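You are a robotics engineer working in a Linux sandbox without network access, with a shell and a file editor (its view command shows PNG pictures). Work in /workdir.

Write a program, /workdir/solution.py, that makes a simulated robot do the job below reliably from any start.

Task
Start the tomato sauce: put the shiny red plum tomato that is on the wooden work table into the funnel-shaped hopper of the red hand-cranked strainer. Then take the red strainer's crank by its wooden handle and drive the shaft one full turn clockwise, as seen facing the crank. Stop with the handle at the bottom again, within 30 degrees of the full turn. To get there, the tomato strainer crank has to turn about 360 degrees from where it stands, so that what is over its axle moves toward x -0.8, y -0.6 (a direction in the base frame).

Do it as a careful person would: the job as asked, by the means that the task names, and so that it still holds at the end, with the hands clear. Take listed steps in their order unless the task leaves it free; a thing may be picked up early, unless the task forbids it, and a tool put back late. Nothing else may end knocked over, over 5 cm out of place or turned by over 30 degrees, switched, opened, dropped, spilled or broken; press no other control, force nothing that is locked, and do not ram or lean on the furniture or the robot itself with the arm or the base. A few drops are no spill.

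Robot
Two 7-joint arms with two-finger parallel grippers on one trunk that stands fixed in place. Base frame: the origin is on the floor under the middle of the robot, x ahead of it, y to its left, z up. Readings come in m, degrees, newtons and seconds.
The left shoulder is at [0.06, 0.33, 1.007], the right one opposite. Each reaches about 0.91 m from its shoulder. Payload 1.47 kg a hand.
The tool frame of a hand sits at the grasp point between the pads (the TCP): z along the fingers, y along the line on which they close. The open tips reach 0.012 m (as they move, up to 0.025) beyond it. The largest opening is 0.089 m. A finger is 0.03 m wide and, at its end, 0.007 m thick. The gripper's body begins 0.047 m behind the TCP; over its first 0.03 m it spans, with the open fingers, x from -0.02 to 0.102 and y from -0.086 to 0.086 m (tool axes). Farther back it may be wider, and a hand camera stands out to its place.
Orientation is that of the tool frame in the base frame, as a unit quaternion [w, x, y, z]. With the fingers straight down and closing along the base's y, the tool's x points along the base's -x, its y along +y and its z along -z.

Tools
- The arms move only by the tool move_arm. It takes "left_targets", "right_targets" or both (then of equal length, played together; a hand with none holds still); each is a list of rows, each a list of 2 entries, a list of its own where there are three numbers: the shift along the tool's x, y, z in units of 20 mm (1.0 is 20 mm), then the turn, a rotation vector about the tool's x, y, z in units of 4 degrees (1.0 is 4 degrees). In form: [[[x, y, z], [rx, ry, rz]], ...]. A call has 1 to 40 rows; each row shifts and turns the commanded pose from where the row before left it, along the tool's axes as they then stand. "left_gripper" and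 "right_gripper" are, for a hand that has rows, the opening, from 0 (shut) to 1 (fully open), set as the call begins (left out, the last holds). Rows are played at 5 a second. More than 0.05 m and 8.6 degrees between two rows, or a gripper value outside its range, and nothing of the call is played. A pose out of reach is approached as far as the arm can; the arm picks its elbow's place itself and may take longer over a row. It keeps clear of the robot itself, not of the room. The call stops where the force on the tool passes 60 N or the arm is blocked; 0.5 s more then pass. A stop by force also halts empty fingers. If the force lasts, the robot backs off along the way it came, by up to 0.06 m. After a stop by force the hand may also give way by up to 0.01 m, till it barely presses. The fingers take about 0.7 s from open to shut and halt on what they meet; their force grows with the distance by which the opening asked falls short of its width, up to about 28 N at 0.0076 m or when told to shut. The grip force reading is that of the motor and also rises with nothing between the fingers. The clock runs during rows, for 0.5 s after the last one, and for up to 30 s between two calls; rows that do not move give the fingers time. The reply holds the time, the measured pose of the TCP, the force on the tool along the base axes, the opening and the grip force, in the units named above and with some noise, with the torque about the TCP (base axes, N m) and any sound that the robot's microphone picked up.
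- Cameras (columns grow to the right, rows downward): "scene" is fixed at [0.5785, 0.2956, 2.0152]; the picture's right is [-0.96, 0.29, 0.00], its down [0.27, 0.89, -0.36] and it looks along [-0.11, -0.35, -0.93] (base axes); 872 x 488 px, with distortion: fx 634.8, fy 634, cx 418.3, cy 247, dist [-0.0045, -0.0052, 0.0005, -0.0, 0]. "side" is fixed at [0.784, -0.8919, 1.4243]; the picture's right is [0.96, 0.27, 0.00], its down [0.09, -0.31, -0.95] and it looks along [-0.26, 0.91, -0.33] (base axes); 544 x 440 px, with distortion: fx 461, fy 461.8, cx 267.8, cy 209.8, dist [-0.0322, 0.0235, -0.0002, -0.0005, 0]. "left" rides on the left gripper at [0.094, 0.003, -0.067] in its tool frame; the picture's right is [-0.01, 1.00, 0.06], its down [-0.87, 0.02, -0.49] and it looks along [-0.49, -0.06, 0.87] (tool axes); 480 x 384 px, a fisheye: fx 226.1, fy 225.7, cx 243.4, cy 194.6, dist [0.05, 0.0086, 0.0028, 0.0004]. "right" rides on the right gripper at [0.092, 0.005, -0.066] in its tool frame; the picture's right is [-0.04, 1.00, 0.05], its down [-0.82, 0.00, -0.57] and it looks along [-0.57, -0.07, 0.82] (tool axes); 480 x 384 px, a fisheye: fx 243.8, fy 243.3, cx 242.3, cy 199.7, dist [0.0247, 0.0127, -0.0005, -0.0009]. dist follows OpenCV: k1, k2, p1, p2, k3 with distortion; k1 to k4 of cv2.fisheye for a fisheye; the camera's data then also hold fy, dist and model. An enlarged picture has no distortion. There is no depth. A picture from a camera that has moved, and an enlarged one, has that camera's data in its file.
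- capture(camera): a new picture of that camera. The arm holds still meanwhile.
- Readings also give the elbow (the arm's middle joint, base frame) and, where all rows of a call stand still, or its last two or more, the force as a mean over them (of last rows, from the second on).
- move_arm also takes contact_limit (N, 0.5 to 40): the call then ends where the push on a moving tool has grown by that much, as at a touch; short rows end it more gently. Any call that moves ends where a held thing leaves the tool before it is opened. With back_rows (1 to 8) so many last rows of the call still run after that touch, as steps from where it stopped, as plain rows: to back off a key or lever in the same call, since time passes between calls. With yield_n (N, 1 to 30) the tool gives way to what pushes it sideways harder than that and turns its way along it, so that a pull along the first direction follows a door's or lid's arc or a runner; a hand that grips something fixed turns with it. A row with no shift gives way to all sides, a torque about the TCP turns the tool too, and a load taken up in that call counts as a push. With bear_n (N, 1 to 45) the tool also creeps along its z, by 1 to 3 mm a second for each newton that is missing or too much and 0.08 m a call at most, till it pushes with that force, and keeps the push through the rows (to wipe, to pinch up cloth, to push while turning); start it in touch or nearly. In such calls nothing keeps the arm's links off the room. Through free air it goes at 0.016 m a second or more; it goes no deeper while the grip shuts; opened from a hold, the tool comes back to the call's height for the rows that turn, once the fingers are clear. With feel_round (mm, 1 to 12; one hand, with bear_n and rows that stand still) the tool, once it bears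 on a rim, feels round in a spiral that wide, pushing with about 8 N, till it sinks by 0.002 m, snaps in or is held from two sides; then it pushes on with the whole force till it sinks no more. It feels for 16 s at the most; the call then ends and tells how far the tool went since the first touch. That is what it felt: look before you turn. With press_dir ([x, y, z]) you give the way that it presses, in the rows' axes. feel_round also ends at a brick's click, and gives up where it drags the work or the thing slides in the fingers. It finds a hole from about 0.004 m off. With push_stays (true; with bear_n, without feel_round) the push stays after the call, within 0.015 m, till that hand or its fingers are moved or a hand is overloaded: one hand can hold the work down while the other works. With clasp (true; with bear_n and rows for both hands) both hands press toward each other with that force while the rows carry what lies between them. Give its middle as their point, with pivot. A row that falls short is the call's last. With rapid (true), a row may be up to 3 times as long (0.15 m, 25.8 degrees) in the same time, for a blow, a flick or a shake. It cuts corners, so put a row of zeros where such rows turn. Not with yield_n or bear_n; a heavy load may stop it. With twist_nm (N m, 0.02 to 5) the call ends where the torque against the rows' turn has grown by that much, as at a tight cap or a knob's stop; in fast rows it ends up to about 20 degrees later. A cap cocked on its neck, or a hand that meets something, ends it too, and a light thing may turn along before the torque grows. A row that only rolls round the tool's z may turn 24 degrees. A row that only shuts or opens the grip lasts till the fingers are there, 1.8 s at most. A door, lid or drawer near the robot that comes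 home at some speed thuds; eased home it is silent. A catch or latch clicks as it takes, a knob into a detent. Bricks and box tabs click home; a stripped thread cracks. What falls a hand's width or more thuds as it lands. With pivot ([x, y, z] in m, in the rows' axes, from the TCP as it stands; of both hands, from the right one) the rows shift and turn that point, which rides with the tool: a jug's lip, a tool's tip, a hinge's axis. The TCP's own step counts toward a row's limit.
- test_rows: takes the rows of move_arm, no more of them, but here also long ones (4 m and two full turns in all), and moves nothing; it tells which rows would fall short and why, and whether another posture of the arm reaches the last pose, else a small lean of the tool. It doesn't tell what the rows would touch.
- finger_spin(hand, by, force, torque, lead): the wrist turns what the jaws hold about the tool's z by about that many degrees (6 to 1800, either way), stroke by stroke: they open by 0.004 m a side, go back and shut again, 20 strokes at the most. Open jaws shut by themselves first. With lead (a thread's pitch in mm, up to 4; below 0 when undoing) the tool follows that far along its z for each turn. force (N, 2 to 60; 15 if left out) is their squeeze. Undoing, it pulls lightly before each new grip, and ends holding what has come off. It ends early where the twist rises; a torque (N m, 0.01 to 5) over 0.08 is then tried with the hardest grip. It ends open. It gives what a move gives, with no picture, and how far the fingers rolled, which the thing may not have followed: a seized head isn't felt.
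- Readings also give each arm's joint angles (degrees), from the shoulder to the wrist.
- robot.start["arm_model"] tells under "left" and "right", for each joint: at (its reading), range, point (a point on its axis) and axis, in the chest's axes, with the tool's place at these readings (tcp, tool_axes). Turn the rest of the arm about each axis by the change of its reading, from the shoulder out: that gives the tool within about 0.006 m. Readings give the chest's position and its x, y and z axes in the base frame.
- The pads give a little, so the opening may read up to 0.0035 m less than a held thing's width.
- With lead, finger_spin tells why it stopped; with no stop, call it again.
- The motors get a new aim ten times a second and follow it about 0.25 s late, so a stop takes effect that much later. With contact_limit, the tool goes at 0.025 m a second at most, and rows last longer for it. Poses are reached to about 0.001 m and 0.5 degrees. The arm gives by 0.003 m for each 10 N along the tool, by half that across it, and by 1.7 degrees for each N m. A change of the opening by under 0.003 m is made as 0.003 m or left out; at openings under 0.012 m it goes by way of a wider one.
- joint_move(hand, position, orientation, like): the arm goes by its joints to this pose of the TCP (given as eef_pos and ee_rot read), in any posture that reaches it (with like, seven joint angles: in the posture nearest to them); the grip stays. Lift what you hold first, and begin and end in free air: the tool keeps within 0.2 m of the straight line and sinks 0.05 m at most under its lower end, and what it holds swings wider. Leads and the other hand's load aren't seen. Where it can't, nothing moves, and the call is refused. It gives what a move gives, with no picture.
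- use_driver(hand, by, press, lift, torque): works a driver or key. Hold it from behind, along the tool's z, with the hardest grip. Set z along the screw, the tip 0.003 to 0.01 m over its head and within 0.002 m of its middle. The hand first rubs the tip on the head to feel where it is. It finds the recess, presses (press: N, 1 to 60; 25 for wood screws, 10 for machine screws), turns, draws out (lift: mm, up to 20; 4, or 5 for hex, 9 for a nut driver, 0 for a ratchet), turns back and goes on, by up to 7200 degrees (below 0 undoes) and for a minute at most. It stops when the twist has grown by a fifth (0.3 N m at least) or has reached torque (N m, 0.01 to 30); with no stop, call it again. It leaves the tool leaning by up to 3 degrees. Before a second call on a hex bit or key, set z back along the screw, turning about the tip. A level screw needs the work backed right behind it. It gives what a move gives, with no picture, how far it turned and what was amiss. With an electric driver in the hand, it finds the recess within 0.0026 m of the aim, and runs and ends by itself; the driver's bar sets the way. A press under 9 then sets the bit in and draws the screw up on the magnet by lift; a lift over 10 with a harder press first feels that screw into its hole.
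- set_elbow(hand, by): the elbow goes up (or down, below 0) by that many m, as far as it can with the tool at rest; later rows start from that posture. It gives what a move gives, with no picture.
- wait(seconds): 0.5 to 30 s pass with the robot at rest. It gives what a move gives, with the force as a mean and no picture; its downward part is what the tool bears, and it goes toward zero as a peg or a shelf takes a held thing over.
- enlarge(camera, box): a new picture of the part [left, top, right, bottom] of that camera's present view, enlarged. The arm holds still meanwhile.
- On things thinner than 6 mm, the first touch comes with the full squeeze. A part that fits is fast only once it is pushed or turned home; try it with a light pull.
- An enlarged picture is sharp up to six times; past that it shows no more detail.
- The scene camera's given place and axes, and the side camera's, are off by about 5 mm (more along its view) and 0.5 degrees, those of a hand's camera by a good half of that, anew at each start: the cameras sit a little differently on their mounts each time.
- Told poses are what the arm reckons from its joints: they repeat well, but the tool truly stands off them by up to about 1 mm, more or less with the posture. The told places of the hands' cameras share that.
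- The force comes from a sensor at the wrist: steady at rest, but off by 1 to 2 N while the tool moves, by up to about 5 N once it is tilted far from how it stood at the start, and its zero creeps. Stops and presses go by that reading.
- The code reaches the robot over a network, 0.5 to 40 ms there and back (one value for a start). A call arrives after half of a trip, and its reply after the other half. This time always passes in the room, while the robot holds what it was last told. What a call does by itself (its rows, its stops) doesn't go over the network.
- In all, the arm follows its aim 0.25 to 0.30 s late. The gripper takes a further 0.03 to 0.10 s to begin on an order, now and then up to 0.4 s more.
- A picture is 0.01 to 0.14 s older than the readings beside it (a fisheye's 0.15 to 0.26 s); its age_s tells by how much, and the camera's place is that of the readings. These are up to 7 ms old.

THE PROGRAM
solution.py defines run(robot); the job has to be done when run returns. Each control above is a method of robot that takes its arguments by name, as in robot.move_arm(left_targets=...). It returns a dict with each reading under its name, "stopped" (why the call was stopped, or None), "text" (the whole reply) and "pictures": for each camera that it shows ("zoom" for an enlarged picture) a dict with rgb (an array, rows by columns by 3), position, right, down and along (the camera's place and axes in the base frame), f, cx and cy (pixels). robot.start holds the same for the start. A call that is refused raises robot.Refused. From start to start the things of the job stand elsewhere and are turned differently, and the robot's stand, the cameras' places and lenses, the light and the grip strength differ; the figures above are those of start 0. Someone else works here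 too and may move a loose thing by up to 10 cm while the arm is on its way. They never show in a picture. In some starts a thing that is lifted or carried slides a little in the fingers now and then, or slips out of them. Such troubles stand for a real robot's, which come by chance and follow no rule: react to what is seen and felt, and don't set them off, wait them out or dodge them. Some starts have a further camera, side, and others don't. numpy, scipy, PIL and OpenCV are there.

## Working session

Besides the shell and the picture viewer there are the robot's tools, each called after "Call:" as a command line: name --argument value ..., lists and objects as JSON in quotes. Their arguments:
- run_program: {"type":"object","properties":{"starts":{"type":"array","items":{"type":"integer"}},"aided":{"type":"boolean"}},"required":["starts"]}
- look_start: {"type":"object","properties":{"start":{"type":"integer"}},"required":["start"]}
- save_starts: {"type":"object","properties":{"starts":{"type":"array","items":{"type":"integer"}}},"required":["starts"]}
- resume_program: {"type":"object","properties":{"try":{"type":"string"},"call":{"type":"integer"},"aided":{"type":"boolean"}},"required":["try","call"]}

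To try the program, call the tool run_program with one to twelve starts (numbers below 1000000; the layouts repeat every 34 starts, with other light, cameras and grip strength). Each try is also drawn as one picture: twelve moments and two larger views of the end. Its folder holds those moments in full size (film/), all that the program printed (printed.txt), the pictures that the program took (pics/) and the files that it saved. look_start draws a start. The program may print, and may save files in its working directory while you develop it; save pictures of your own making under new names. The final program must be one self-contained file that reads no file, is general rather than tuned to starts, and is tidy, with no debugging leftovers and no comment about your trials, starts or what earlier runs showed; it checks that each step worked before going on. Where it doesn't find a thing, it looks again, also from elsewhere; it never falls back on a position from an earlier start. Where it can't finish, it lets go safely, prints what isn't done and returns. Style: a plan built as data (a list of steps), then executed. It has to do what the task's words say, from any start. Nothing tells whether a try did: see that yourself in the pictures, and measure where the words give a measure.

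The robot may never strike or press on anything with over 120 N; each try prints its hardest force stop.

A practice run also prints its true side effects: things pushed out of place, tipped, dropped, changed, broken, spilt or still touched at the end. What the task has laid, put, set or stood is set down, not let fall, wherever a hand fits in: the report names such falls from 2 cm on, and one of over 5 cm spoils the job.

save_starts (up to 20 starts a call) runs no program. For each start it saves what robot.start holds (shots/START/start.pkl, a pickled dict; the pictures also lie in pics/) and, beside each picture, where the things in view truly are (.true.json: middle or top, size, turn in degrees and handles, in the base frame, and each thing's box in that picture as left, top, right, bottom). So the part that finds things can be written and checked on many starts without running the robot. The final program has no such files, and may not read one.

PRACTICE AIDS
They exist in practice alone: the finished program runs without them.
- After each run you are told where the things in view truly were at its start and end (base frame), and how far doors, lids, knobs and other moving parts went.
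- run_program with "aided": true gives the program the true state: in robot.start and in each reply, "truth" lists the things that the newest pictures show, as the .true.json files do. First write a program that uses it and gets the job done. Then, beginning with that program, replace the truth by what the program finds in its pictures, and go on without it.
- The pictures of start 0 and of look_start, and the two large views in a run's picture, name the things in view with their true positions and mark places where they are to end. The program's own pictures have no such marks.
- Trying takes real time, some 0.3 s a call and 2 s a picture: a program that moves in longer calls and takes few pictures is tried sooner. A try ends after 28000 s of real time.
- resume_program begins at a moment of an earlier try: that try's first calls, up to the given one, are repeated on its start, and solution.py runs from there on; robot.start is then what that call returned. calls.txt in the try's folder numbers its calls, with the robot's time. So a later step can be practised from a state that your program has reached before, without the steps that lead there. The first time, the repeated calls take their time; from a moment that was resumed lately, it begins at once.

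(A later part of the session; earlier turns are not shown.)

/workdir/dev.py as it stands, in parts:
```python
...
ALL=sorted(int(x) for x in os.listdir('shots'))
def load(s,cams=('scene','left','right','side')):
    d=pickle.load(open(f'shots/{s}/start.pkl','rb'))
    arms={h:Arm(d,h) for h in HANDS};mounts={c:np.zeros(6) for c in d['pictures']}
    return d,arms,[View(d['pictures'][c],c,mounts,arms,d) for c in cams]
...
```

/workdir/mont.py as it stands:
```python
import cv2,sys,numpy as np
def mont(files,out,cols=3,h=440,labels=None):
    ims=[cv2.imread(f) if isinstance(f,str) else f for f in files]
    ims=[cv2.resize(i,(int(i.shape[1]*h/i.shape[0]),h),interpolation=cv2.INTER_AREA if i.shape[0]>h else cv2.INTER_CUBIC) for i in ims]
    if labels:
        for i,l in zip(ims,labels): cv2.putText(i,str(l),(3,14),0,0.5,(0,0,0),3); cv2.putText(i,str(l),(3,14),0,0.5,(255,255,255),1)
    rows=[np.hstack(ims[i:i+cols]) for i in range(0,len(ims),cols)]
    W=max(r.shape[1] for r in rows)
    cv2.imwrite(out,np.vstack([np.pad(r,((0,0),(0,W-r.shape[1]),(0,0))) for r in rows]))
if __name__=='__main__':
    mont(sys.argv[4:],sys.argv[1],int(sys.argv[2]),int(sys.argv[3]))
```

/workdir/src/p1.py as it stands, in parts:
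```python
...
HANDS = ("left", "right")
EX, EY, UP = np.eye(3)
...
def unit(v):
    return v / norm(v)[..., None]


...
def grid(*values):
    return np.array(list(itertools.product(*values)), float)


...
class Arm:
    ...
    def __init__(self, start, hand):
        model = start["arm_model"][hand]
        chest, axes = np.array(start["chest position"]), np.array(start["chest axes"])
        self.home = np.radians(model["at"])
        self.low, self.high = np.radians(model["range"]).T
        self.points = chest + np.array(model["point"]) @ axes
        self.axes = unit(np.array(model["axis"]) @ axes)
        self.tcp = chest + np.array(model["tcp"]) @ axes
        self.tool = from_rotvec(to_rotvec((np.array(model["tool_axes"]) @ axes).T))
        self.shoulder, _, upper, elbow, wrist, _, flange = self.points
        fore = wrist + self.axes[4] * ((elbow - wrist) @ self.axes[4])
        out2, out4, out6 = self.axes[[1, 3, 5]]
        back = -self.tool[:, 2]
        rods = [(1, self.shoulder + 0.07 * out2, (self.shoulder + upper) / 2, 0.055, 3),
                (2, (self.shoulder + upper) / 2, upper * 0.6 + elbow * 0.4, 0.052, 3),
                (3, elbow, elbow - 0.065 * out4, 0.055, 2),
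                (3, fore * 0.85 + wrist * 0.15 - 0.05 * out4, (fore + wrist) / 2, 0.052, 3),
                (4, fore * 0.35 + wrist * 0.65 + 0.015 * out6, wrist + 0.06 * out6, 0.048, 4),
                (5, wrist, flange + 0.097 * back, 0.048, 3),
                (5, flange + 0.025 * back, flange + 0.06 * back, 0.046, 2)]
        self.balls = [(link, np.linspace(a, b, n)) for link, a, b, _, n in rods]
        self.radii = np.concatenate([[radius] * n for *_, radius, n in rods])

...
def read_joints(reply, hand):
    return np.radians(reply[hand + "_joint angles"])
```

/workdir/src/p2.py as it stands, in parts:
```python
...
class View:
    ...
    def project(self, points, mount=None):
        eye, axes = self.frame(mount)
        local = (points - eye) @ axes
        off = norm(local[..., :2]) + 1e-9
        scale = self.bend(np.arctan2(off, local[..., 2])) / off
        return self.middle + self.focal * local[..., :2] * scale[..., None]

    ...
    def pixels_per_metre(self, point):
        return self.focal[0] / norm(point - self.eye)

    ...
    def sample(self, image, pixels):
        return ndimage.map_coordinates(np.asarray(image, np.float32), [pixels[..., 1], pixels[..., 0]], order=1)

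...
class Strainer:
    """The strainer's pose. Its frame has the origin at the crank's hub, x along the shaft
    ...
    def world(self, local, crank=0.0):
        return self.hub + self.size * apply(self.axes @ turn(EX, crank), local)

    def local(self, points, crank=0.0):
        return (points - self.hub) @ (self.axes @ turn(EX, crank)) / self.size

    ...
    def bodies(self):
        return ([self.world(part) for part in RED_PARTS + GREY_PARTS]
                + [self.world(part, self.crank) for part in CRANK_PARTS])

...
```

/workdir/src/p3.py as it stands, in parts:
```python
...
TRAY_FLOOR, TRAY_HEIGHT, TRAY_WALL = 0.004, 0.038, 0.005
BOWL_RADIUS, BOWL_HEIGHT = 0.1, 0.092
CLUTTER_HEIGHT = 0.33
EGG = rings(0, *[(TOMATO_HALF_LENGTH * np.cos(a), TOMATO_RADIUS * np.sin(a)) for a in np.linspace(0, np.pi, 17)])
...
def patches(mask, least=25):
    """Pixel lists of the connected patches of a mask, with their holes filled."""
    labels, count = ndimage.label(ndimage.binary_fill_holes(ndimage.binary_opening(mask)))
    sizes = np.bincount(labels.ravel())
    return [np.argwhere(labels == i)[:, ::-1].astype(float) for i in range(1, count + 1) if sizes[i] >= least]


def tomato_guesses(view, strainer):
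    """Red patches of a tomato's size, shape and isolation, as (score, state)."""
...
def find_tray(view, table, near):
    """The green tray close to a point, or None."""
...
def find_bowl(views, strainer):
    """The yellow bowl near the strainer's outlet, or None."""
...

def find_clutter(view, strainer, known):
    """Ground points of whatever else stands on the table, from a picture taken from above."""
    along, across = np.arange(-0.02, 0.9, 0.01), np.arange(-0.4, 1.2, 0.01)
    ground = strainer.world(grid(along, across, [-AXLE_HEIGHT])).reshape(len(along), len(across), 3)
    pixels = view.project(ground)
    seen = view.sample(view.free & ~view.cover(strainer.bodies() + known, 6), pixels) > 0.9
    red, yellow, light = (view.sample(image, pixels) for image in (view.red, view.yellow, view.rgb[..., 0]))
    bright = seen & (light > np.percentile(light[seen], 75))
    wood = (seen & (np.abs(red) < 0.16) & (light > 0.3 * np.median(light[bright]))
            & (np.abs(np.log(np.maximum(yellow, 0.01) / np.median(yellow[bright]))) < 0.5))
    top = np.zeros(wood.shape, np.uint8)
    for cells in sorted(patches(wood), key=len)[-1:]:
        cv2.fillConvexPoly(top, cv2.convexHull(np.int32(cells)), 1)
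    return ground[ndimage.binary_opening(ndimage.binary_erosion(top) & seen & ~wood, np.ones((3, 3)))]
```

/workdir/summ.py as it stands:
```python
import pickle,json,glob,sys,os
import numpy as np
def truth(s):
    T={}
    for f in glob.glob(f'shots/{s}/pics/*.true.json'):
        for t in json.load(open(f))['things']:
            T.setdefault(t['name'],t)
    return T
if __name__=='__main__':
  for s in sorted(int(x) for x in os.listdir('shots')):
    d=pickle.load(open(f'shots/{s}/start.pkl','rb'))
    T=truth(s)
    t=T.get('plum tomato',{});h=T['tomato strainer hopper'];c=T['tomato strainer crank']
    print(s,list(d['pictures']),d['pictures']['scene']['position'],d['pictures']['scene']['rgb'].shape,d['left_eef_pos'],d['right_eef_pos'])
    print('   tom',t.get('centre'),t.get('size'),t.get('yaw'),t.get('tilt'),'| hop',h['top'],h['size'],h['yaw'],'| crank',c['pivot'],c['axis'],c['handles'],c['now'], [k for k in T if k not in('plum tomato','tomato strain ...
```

View /workdir/pics/a.png

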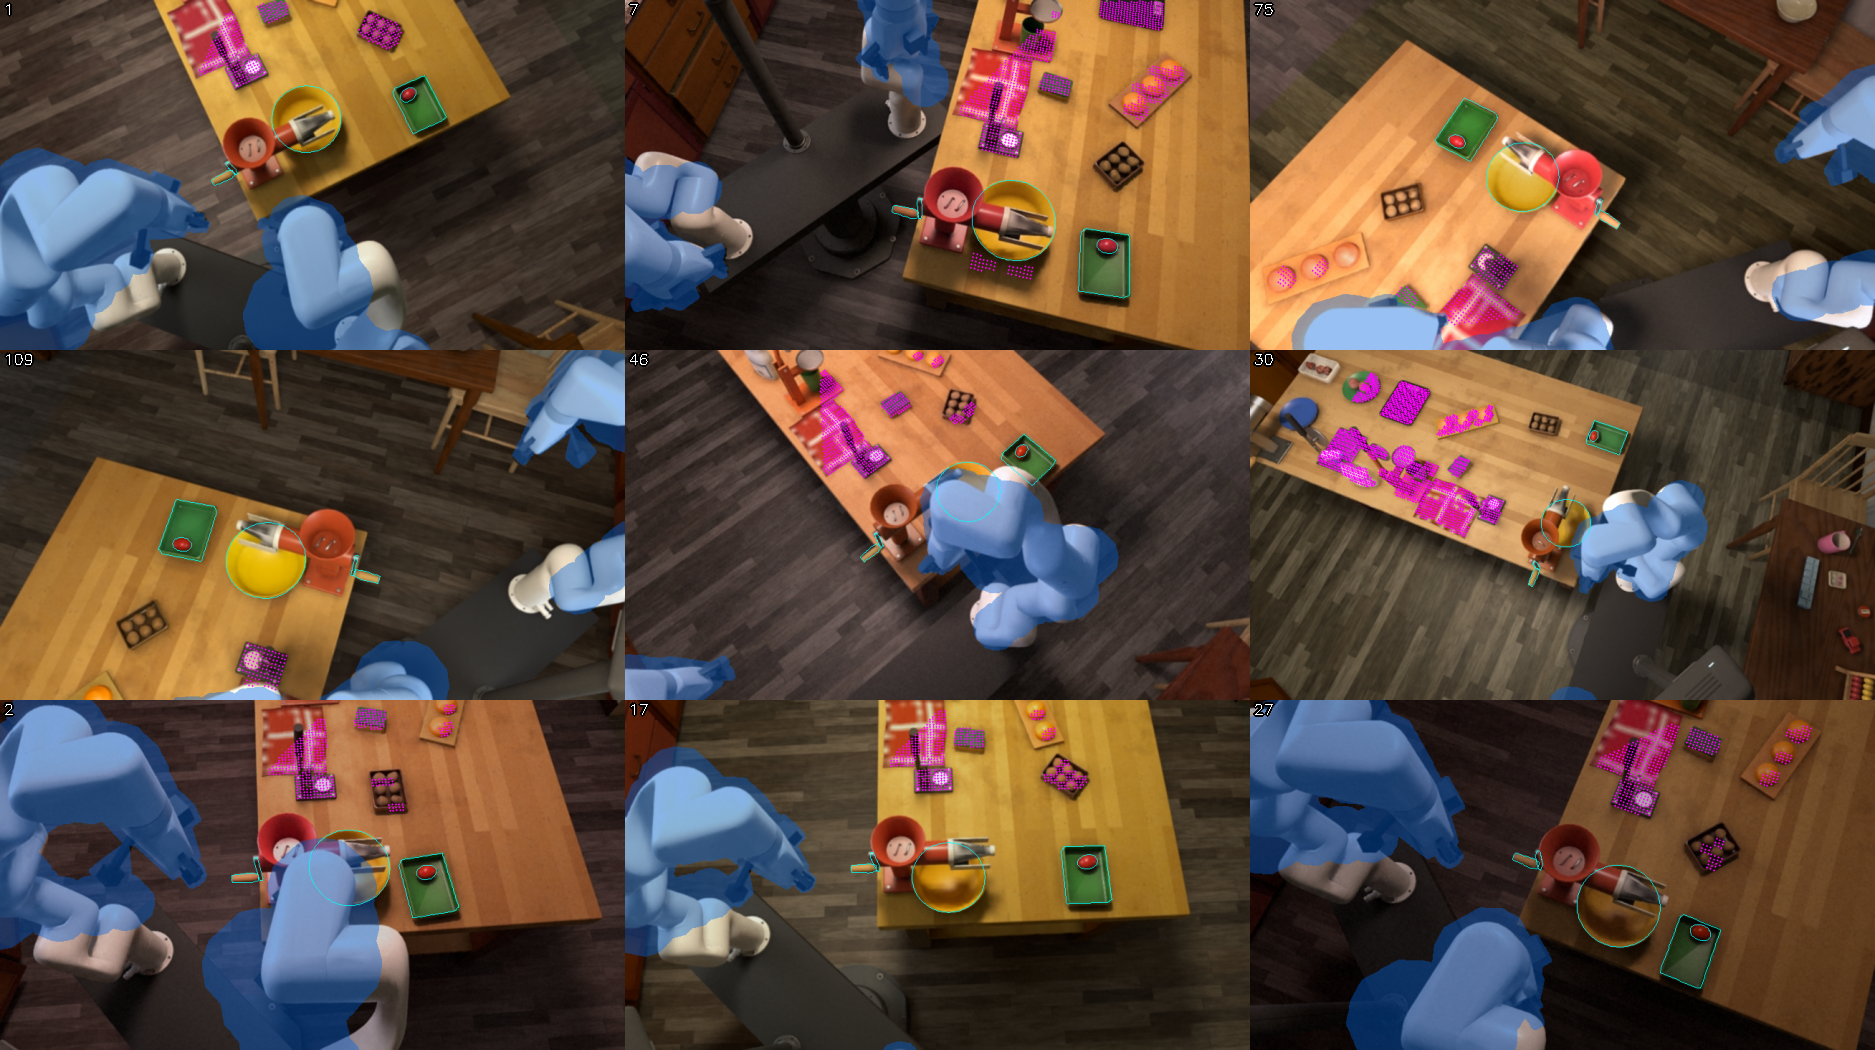

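```bash
cd /workdir && python - <<'E'
s=open('src/p1.py').read()
a=s.index('        rods = [');b=s.index('        self.balls')
s=s[:a]+'''        rods = [(1, self.shoulder - 0.08 * out2, (self.shoulder + upper) / 2 - 0.04 * out2, 0.055, 3),
                (2, self.shoulder * 0.35 + upper * 0.65, upper * 0.6 + elbow * 0.4, 0.05, 2),
                (3, elbow, elbow + 0.065 * out4, 0.052, 2),
                (3, elbow * 0.8 + wrist * 0.2 + 0.06 * out4, (fore + wrist) / 2, 0.05, 3),
                (4, fore * 0.35 + wrist * 0.65 + 0.015 * out6, wrist + 0.06 * out6, 0.045, 4),
                (5, wrist, flange + 0.097 * back, 0.046, 3),
                (5, flange + 0.025 * back, flange + 0.06 * back, 0.044, 2)]
'''+s[b:]
open('src/p1.py','w').write(s)
s=open('src/p3.py').read()
a=s.index('def find_clutter')
s=s[:a]+'''def find_posts(views, strainer, known):
    """Tops of whatever else stands tall on the table.

    Each spot of the table counts as taken up to the height at which some camera sees bare wood past it.
    """
    along, across = np.arange(0, 0.9, 0.02), np.arange(-0.5, 1.0, 0.02)
    heights = np.arange(0, TALLEST, 0.02)
    points = strainer.world(grid(along, across, heights - AXLE_HEIGHT)).reshape(len(along), len(across), -1, 3)
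    bare = np.zeros(points.shape[:3], bool)
    for view in views:
        _, green, blue = np.moveaxis(view.rgb, -1, 0)
        wood = view.free & (np.abs(view.red) < 0.2) & (green > 1.25 * blue + 8)
        inland = cv2.distanceTransform(np.uint8(wood), cv2.DIST_L2, 5)
        bare |= view.sample(inland, view.project(points)) > 0.014 * view.pixels_per_metre(points)
    taken = np.logical_and.accumulate(~bare, -1)
    on_table = np.zeros(bare.shape[:2], bool)
    for cells in sorted(patches(bare[..., 0]), key=len)[-1:]:
        (left, front), (right, back) = np.int32(cells.min(0)), np.int32(cells.max(0))
        on_table[front:back + 1, left:right + 1] = True
    tops = points[..., 0, :] + 0.02 * taken.sum(-1)[..., None] * UP
    tops = tops[on_table & taken[..., 4]]
    for body in known:
        hull = cv2.convexHull(np.float32(body[:, :2]))
        tops = tops[[cv2.pointPolygonTest(hull, tuple(top[:2]), True) < -0.05 for top in tops]]
    return tops


'''
s=s.replace('CLUTTER_HEIGHT = 0.33','TALLEST = 0.46').replace('BOWL_RADIUS, BOWL_HEIGHT = 0.1, 0.092','BOWL_RADIUS, BOWL_HEIGHT = 0.103, 0.094')
open('src/p3.py','w').write(s)
E
cat > t7.py <<'E'
from dev import *
import sys
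cache=pickle.load(open('fits.pkl','rb'));ims=[];L=[]
for s in [7,41,75,109,0,1,2,5,12,13,14,16,21,22,25,27,29,30,32,46,48,56,59,61]:
    d,arms,V=load(s,('scene','left','right'))
    S=Strainer(cache[s][0]);V[0].mounts.update(cache[s][1]);v=V[0]
    tom=max(tomato_guesses(v,S),key=lambda g:g[0])[1];tray=find_tray(v,S.table,tom);bowl=find_bowl(V,S)
    B=[f(x) for f,x in ((tray_body,tray),(bowl_body,bowl)) if x is not None]+S.bodies()
    P=find_posts(V,S,B)
    o=np.full((300,240,3),255,np.uint8);px=lambda p:np.int32(S.local(p)[...,:2]*[200,-200]+[60,200])
    for b in B: cv2.polylines(o,[cv2.convexHull(px(b))],True,(0,0,0))
    for h in HANDS: cv2.circle(o,tuple(px(arms[h].shoulder)),8,(0,0,0))
    for p in P:
        c=cv2.applyColorMap(np.uint8([[min(255,(p[2]-S.table)/.46*255)]]),cv2.COLORMAP_JET)[0,0].tolist()
        cv2.rectangle(o,tuple(px(p)-2),tuple(px(p)+1),c,-1)
    cv2.circle(o,(int(60+.117*200),int(200-.3*200)),5,(255,0,255));o[0]=0;o[:,0]=0
    ims.append(o);L.append(s)
mont(ims,'pics/b.png',8,300,L)
ims=[]
for s,c in [(16,'side'),(30,'side'),(8,'scene')]:
    d,arms,V=load(s,(c,));v=V[0];o=cv2.resize(np.uint8(v.rgb[...,::-1]),None,fx=2,fy=2)
    for h in HANDS:
        for p,r in zip(arms[h].body(read_joints(d,h)),arms[h].radii): cv2.circle(o,tuple(np.int32(2*v.project(p))),int(2*r*v.focal[0]/((p-v.eye)@v.told_axes[:,2])),(0,0,255),2)
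    ims.append(o)
mont(ims,'pics/c.png',3,450);a,b=cv2.imread('pics/b.png'),cv2.imread('pics/c.png');cv2.imwrite('pics/a.png',np.vstack([a,cv2.resize(b,(a.shape[1],450))]))
E
python t7.py
```

```text
(no output)
```

View /workdir/pics/a.png

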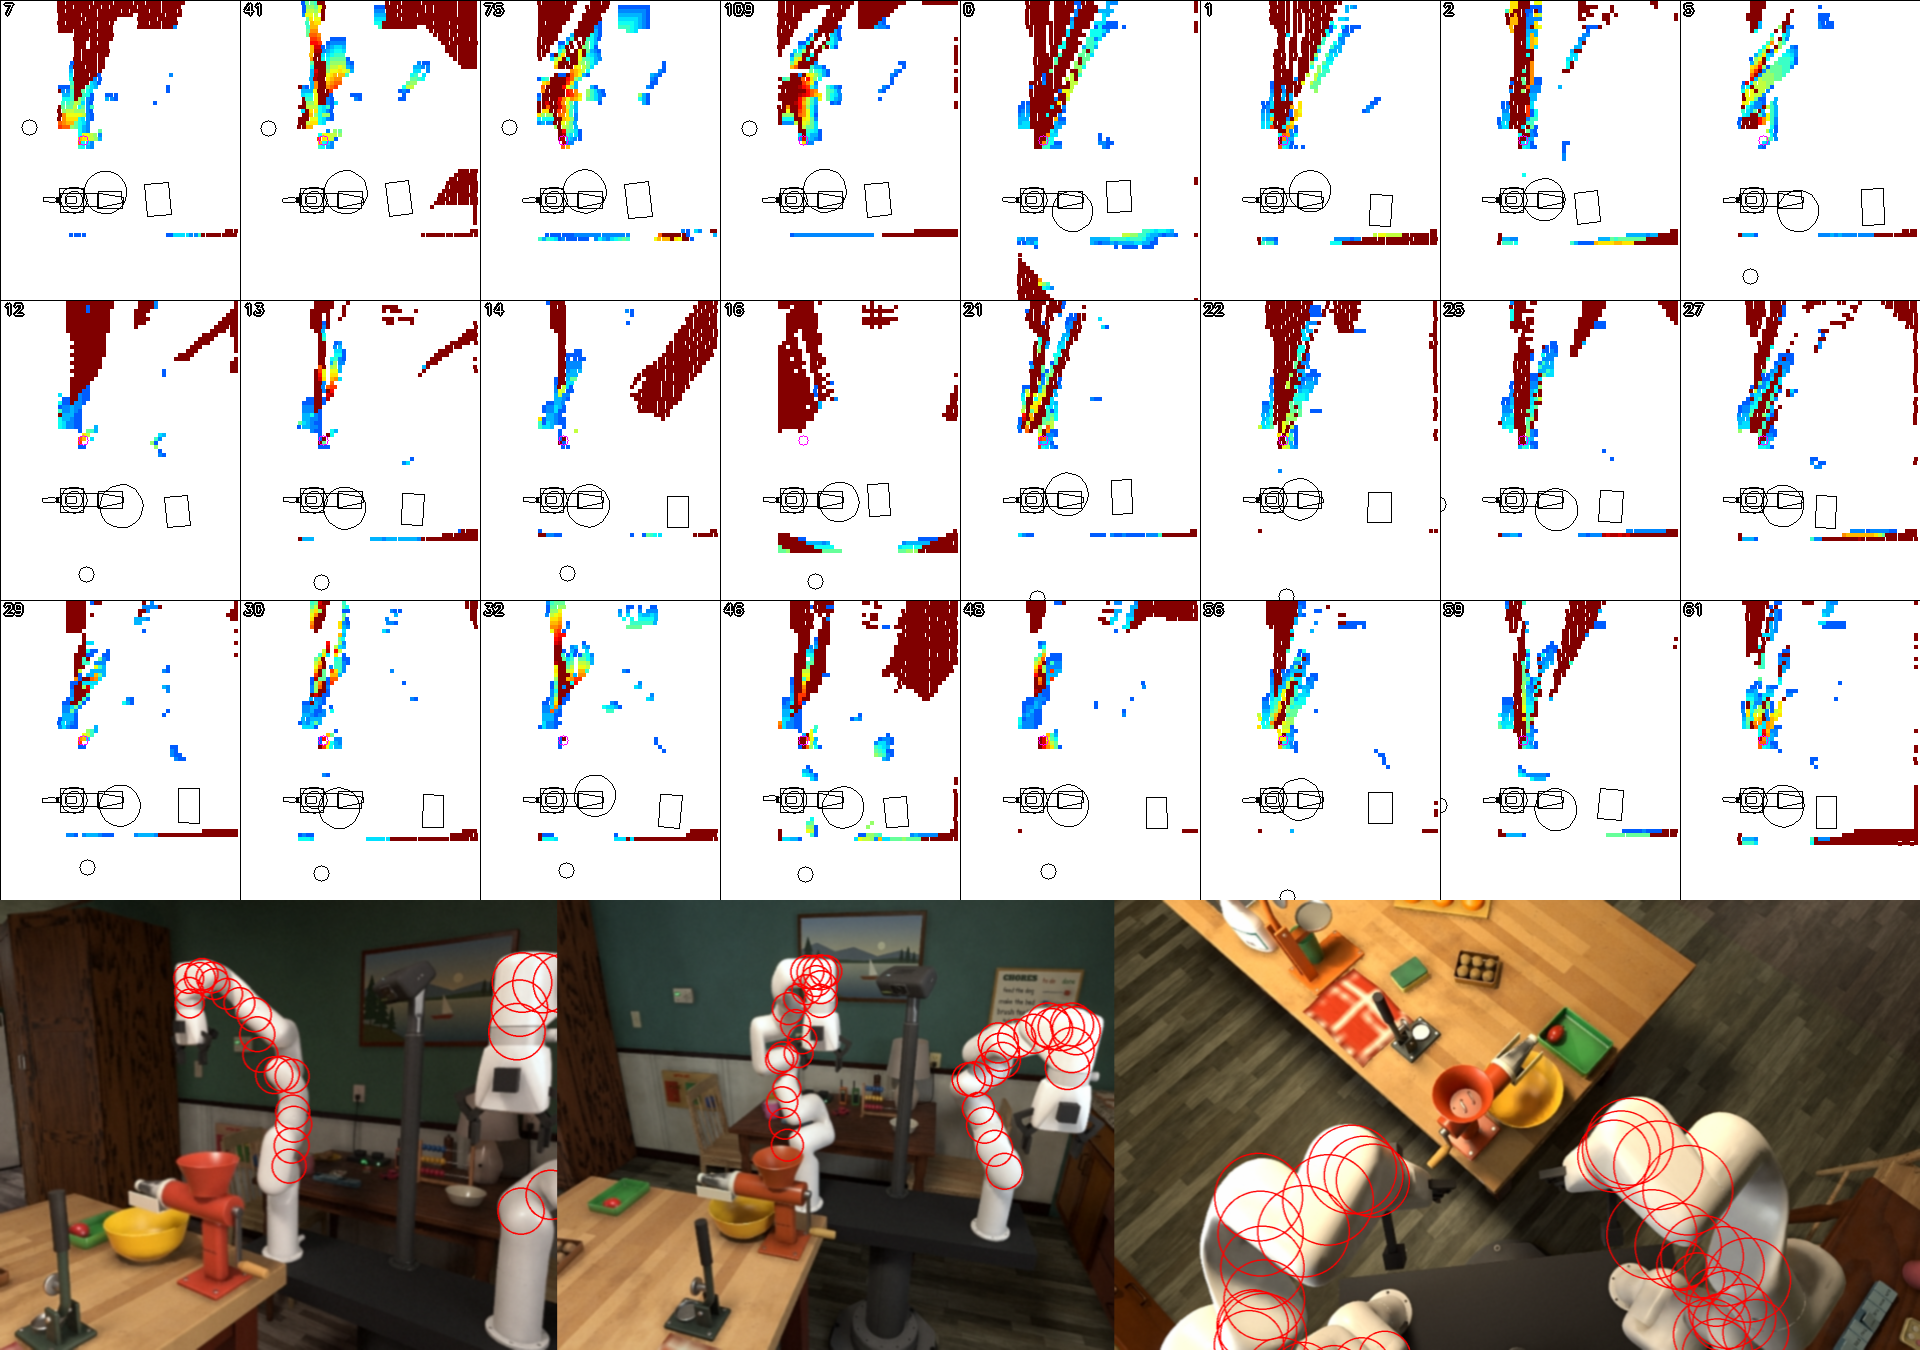

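```bash
cd /workdir && cat > t8.py <<'E'
from dev import *
ims=[]
data=[load(s,('scene','side')) for s in ALL]
for h,sg in (('left',1),('right',-1)):
  for link in (0,1,2,3,4,5):
    u,w,t=np.arange(-.1,.42,.008),np.arange(-.18,.181,.008),np.arange(-.14,.141,.008)
    G=grid(u,w,t);hit=np.zeros(len(G));cnt=np.zeros(len(G))
    for d,arms,V in data:
        A=arms[h];S,_,U,E,W,_,F=A.points;fore=W+A.axes[4]*((E-W)@A.axes[4])
        O,X,Y={0:(S,UP,A.axes[1]),1:(S,unit(U-S),A.axes[1]),2:(S,unit(U-S),A.axes[3]),3:(fore,unit(W-fore),A.axes[3]),4:(fore,unit(W-fore),A.axes[5]),5:(W,A.tool[:,2],A.axes[5])}[link]
        M=np.array([X,Y*sg,np.cross(X,Y)]);P=O+G@M
        for v in V:
            white=(v.rgb.min(-1)>0.55*v.rgb.max(-1))&(v.rgb.max(-1)>55)
            px=v.project(P).round().astype(int);ok=(px[:,0]>=0)&(px[:,1]>=0)&(px[:,0]<v.shape[1])&(px[:,1]<v.shape[0])
            cnt+=ok;hit[ok]+=white[px[ok,1],px[ok,0]]
    f=(hit/np.maximum(cnt,1)).reshape(len(u),len(w),len(t))
    B=(A.body(A.home)-O)@M.T;lk=np.concatenate([[l]*len(b) for l,b in A.balls])
    col=[]
    for ax,vv,k in ((2,w,1),(1,t,2)):
        o=cv2.applyColorMap(np.uint8(np.clip((f.max(ax).T-.6)/.4,0,1)*255),cv2.COLORMAP_BONE);o=cv2.resize(o,None,fx=5,fy=5)
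        for g in np.arange(-.2,.5,.1):
            cv2.line(o,(int((g-u[0])*625+2),0),(int((g-u[0])*625+2),999),(0,160,0));cv2.line(o,(0,int((g-vv[0])*625+2)),(999,int((g-vv[0])*625+2)),(0,160,0) if abs(g)>.01 else (0,255,255))
        for b,r in zip(B[lk==link],A.radii[lk==link]): cv2.circle(o,(int((b[0]-u[0])*625+2),int((b[k]-vv[0])*625+2)),int(r*625),(0,0,255))
        col.append(o)
    ims.append(np.vstack(col))
mont(ims,'pics/a.png',6,ims[0].shape[0],[h+str(l) for h in 'LR' for l in range(6)])
E
python - <<'E'
s=open('/workdir/src/p1.py').read()
s=s.replace("out2, out4, out6 = self.axes[[1, 3, 5]]",'out2, out4, out6 = self.axes[[1, 3, 5]] * (1 if hand == "left" else -1)')
open('/workdir/src/p1.py','w').write(s)
E
python t8.py
```

```text
(no output)
```

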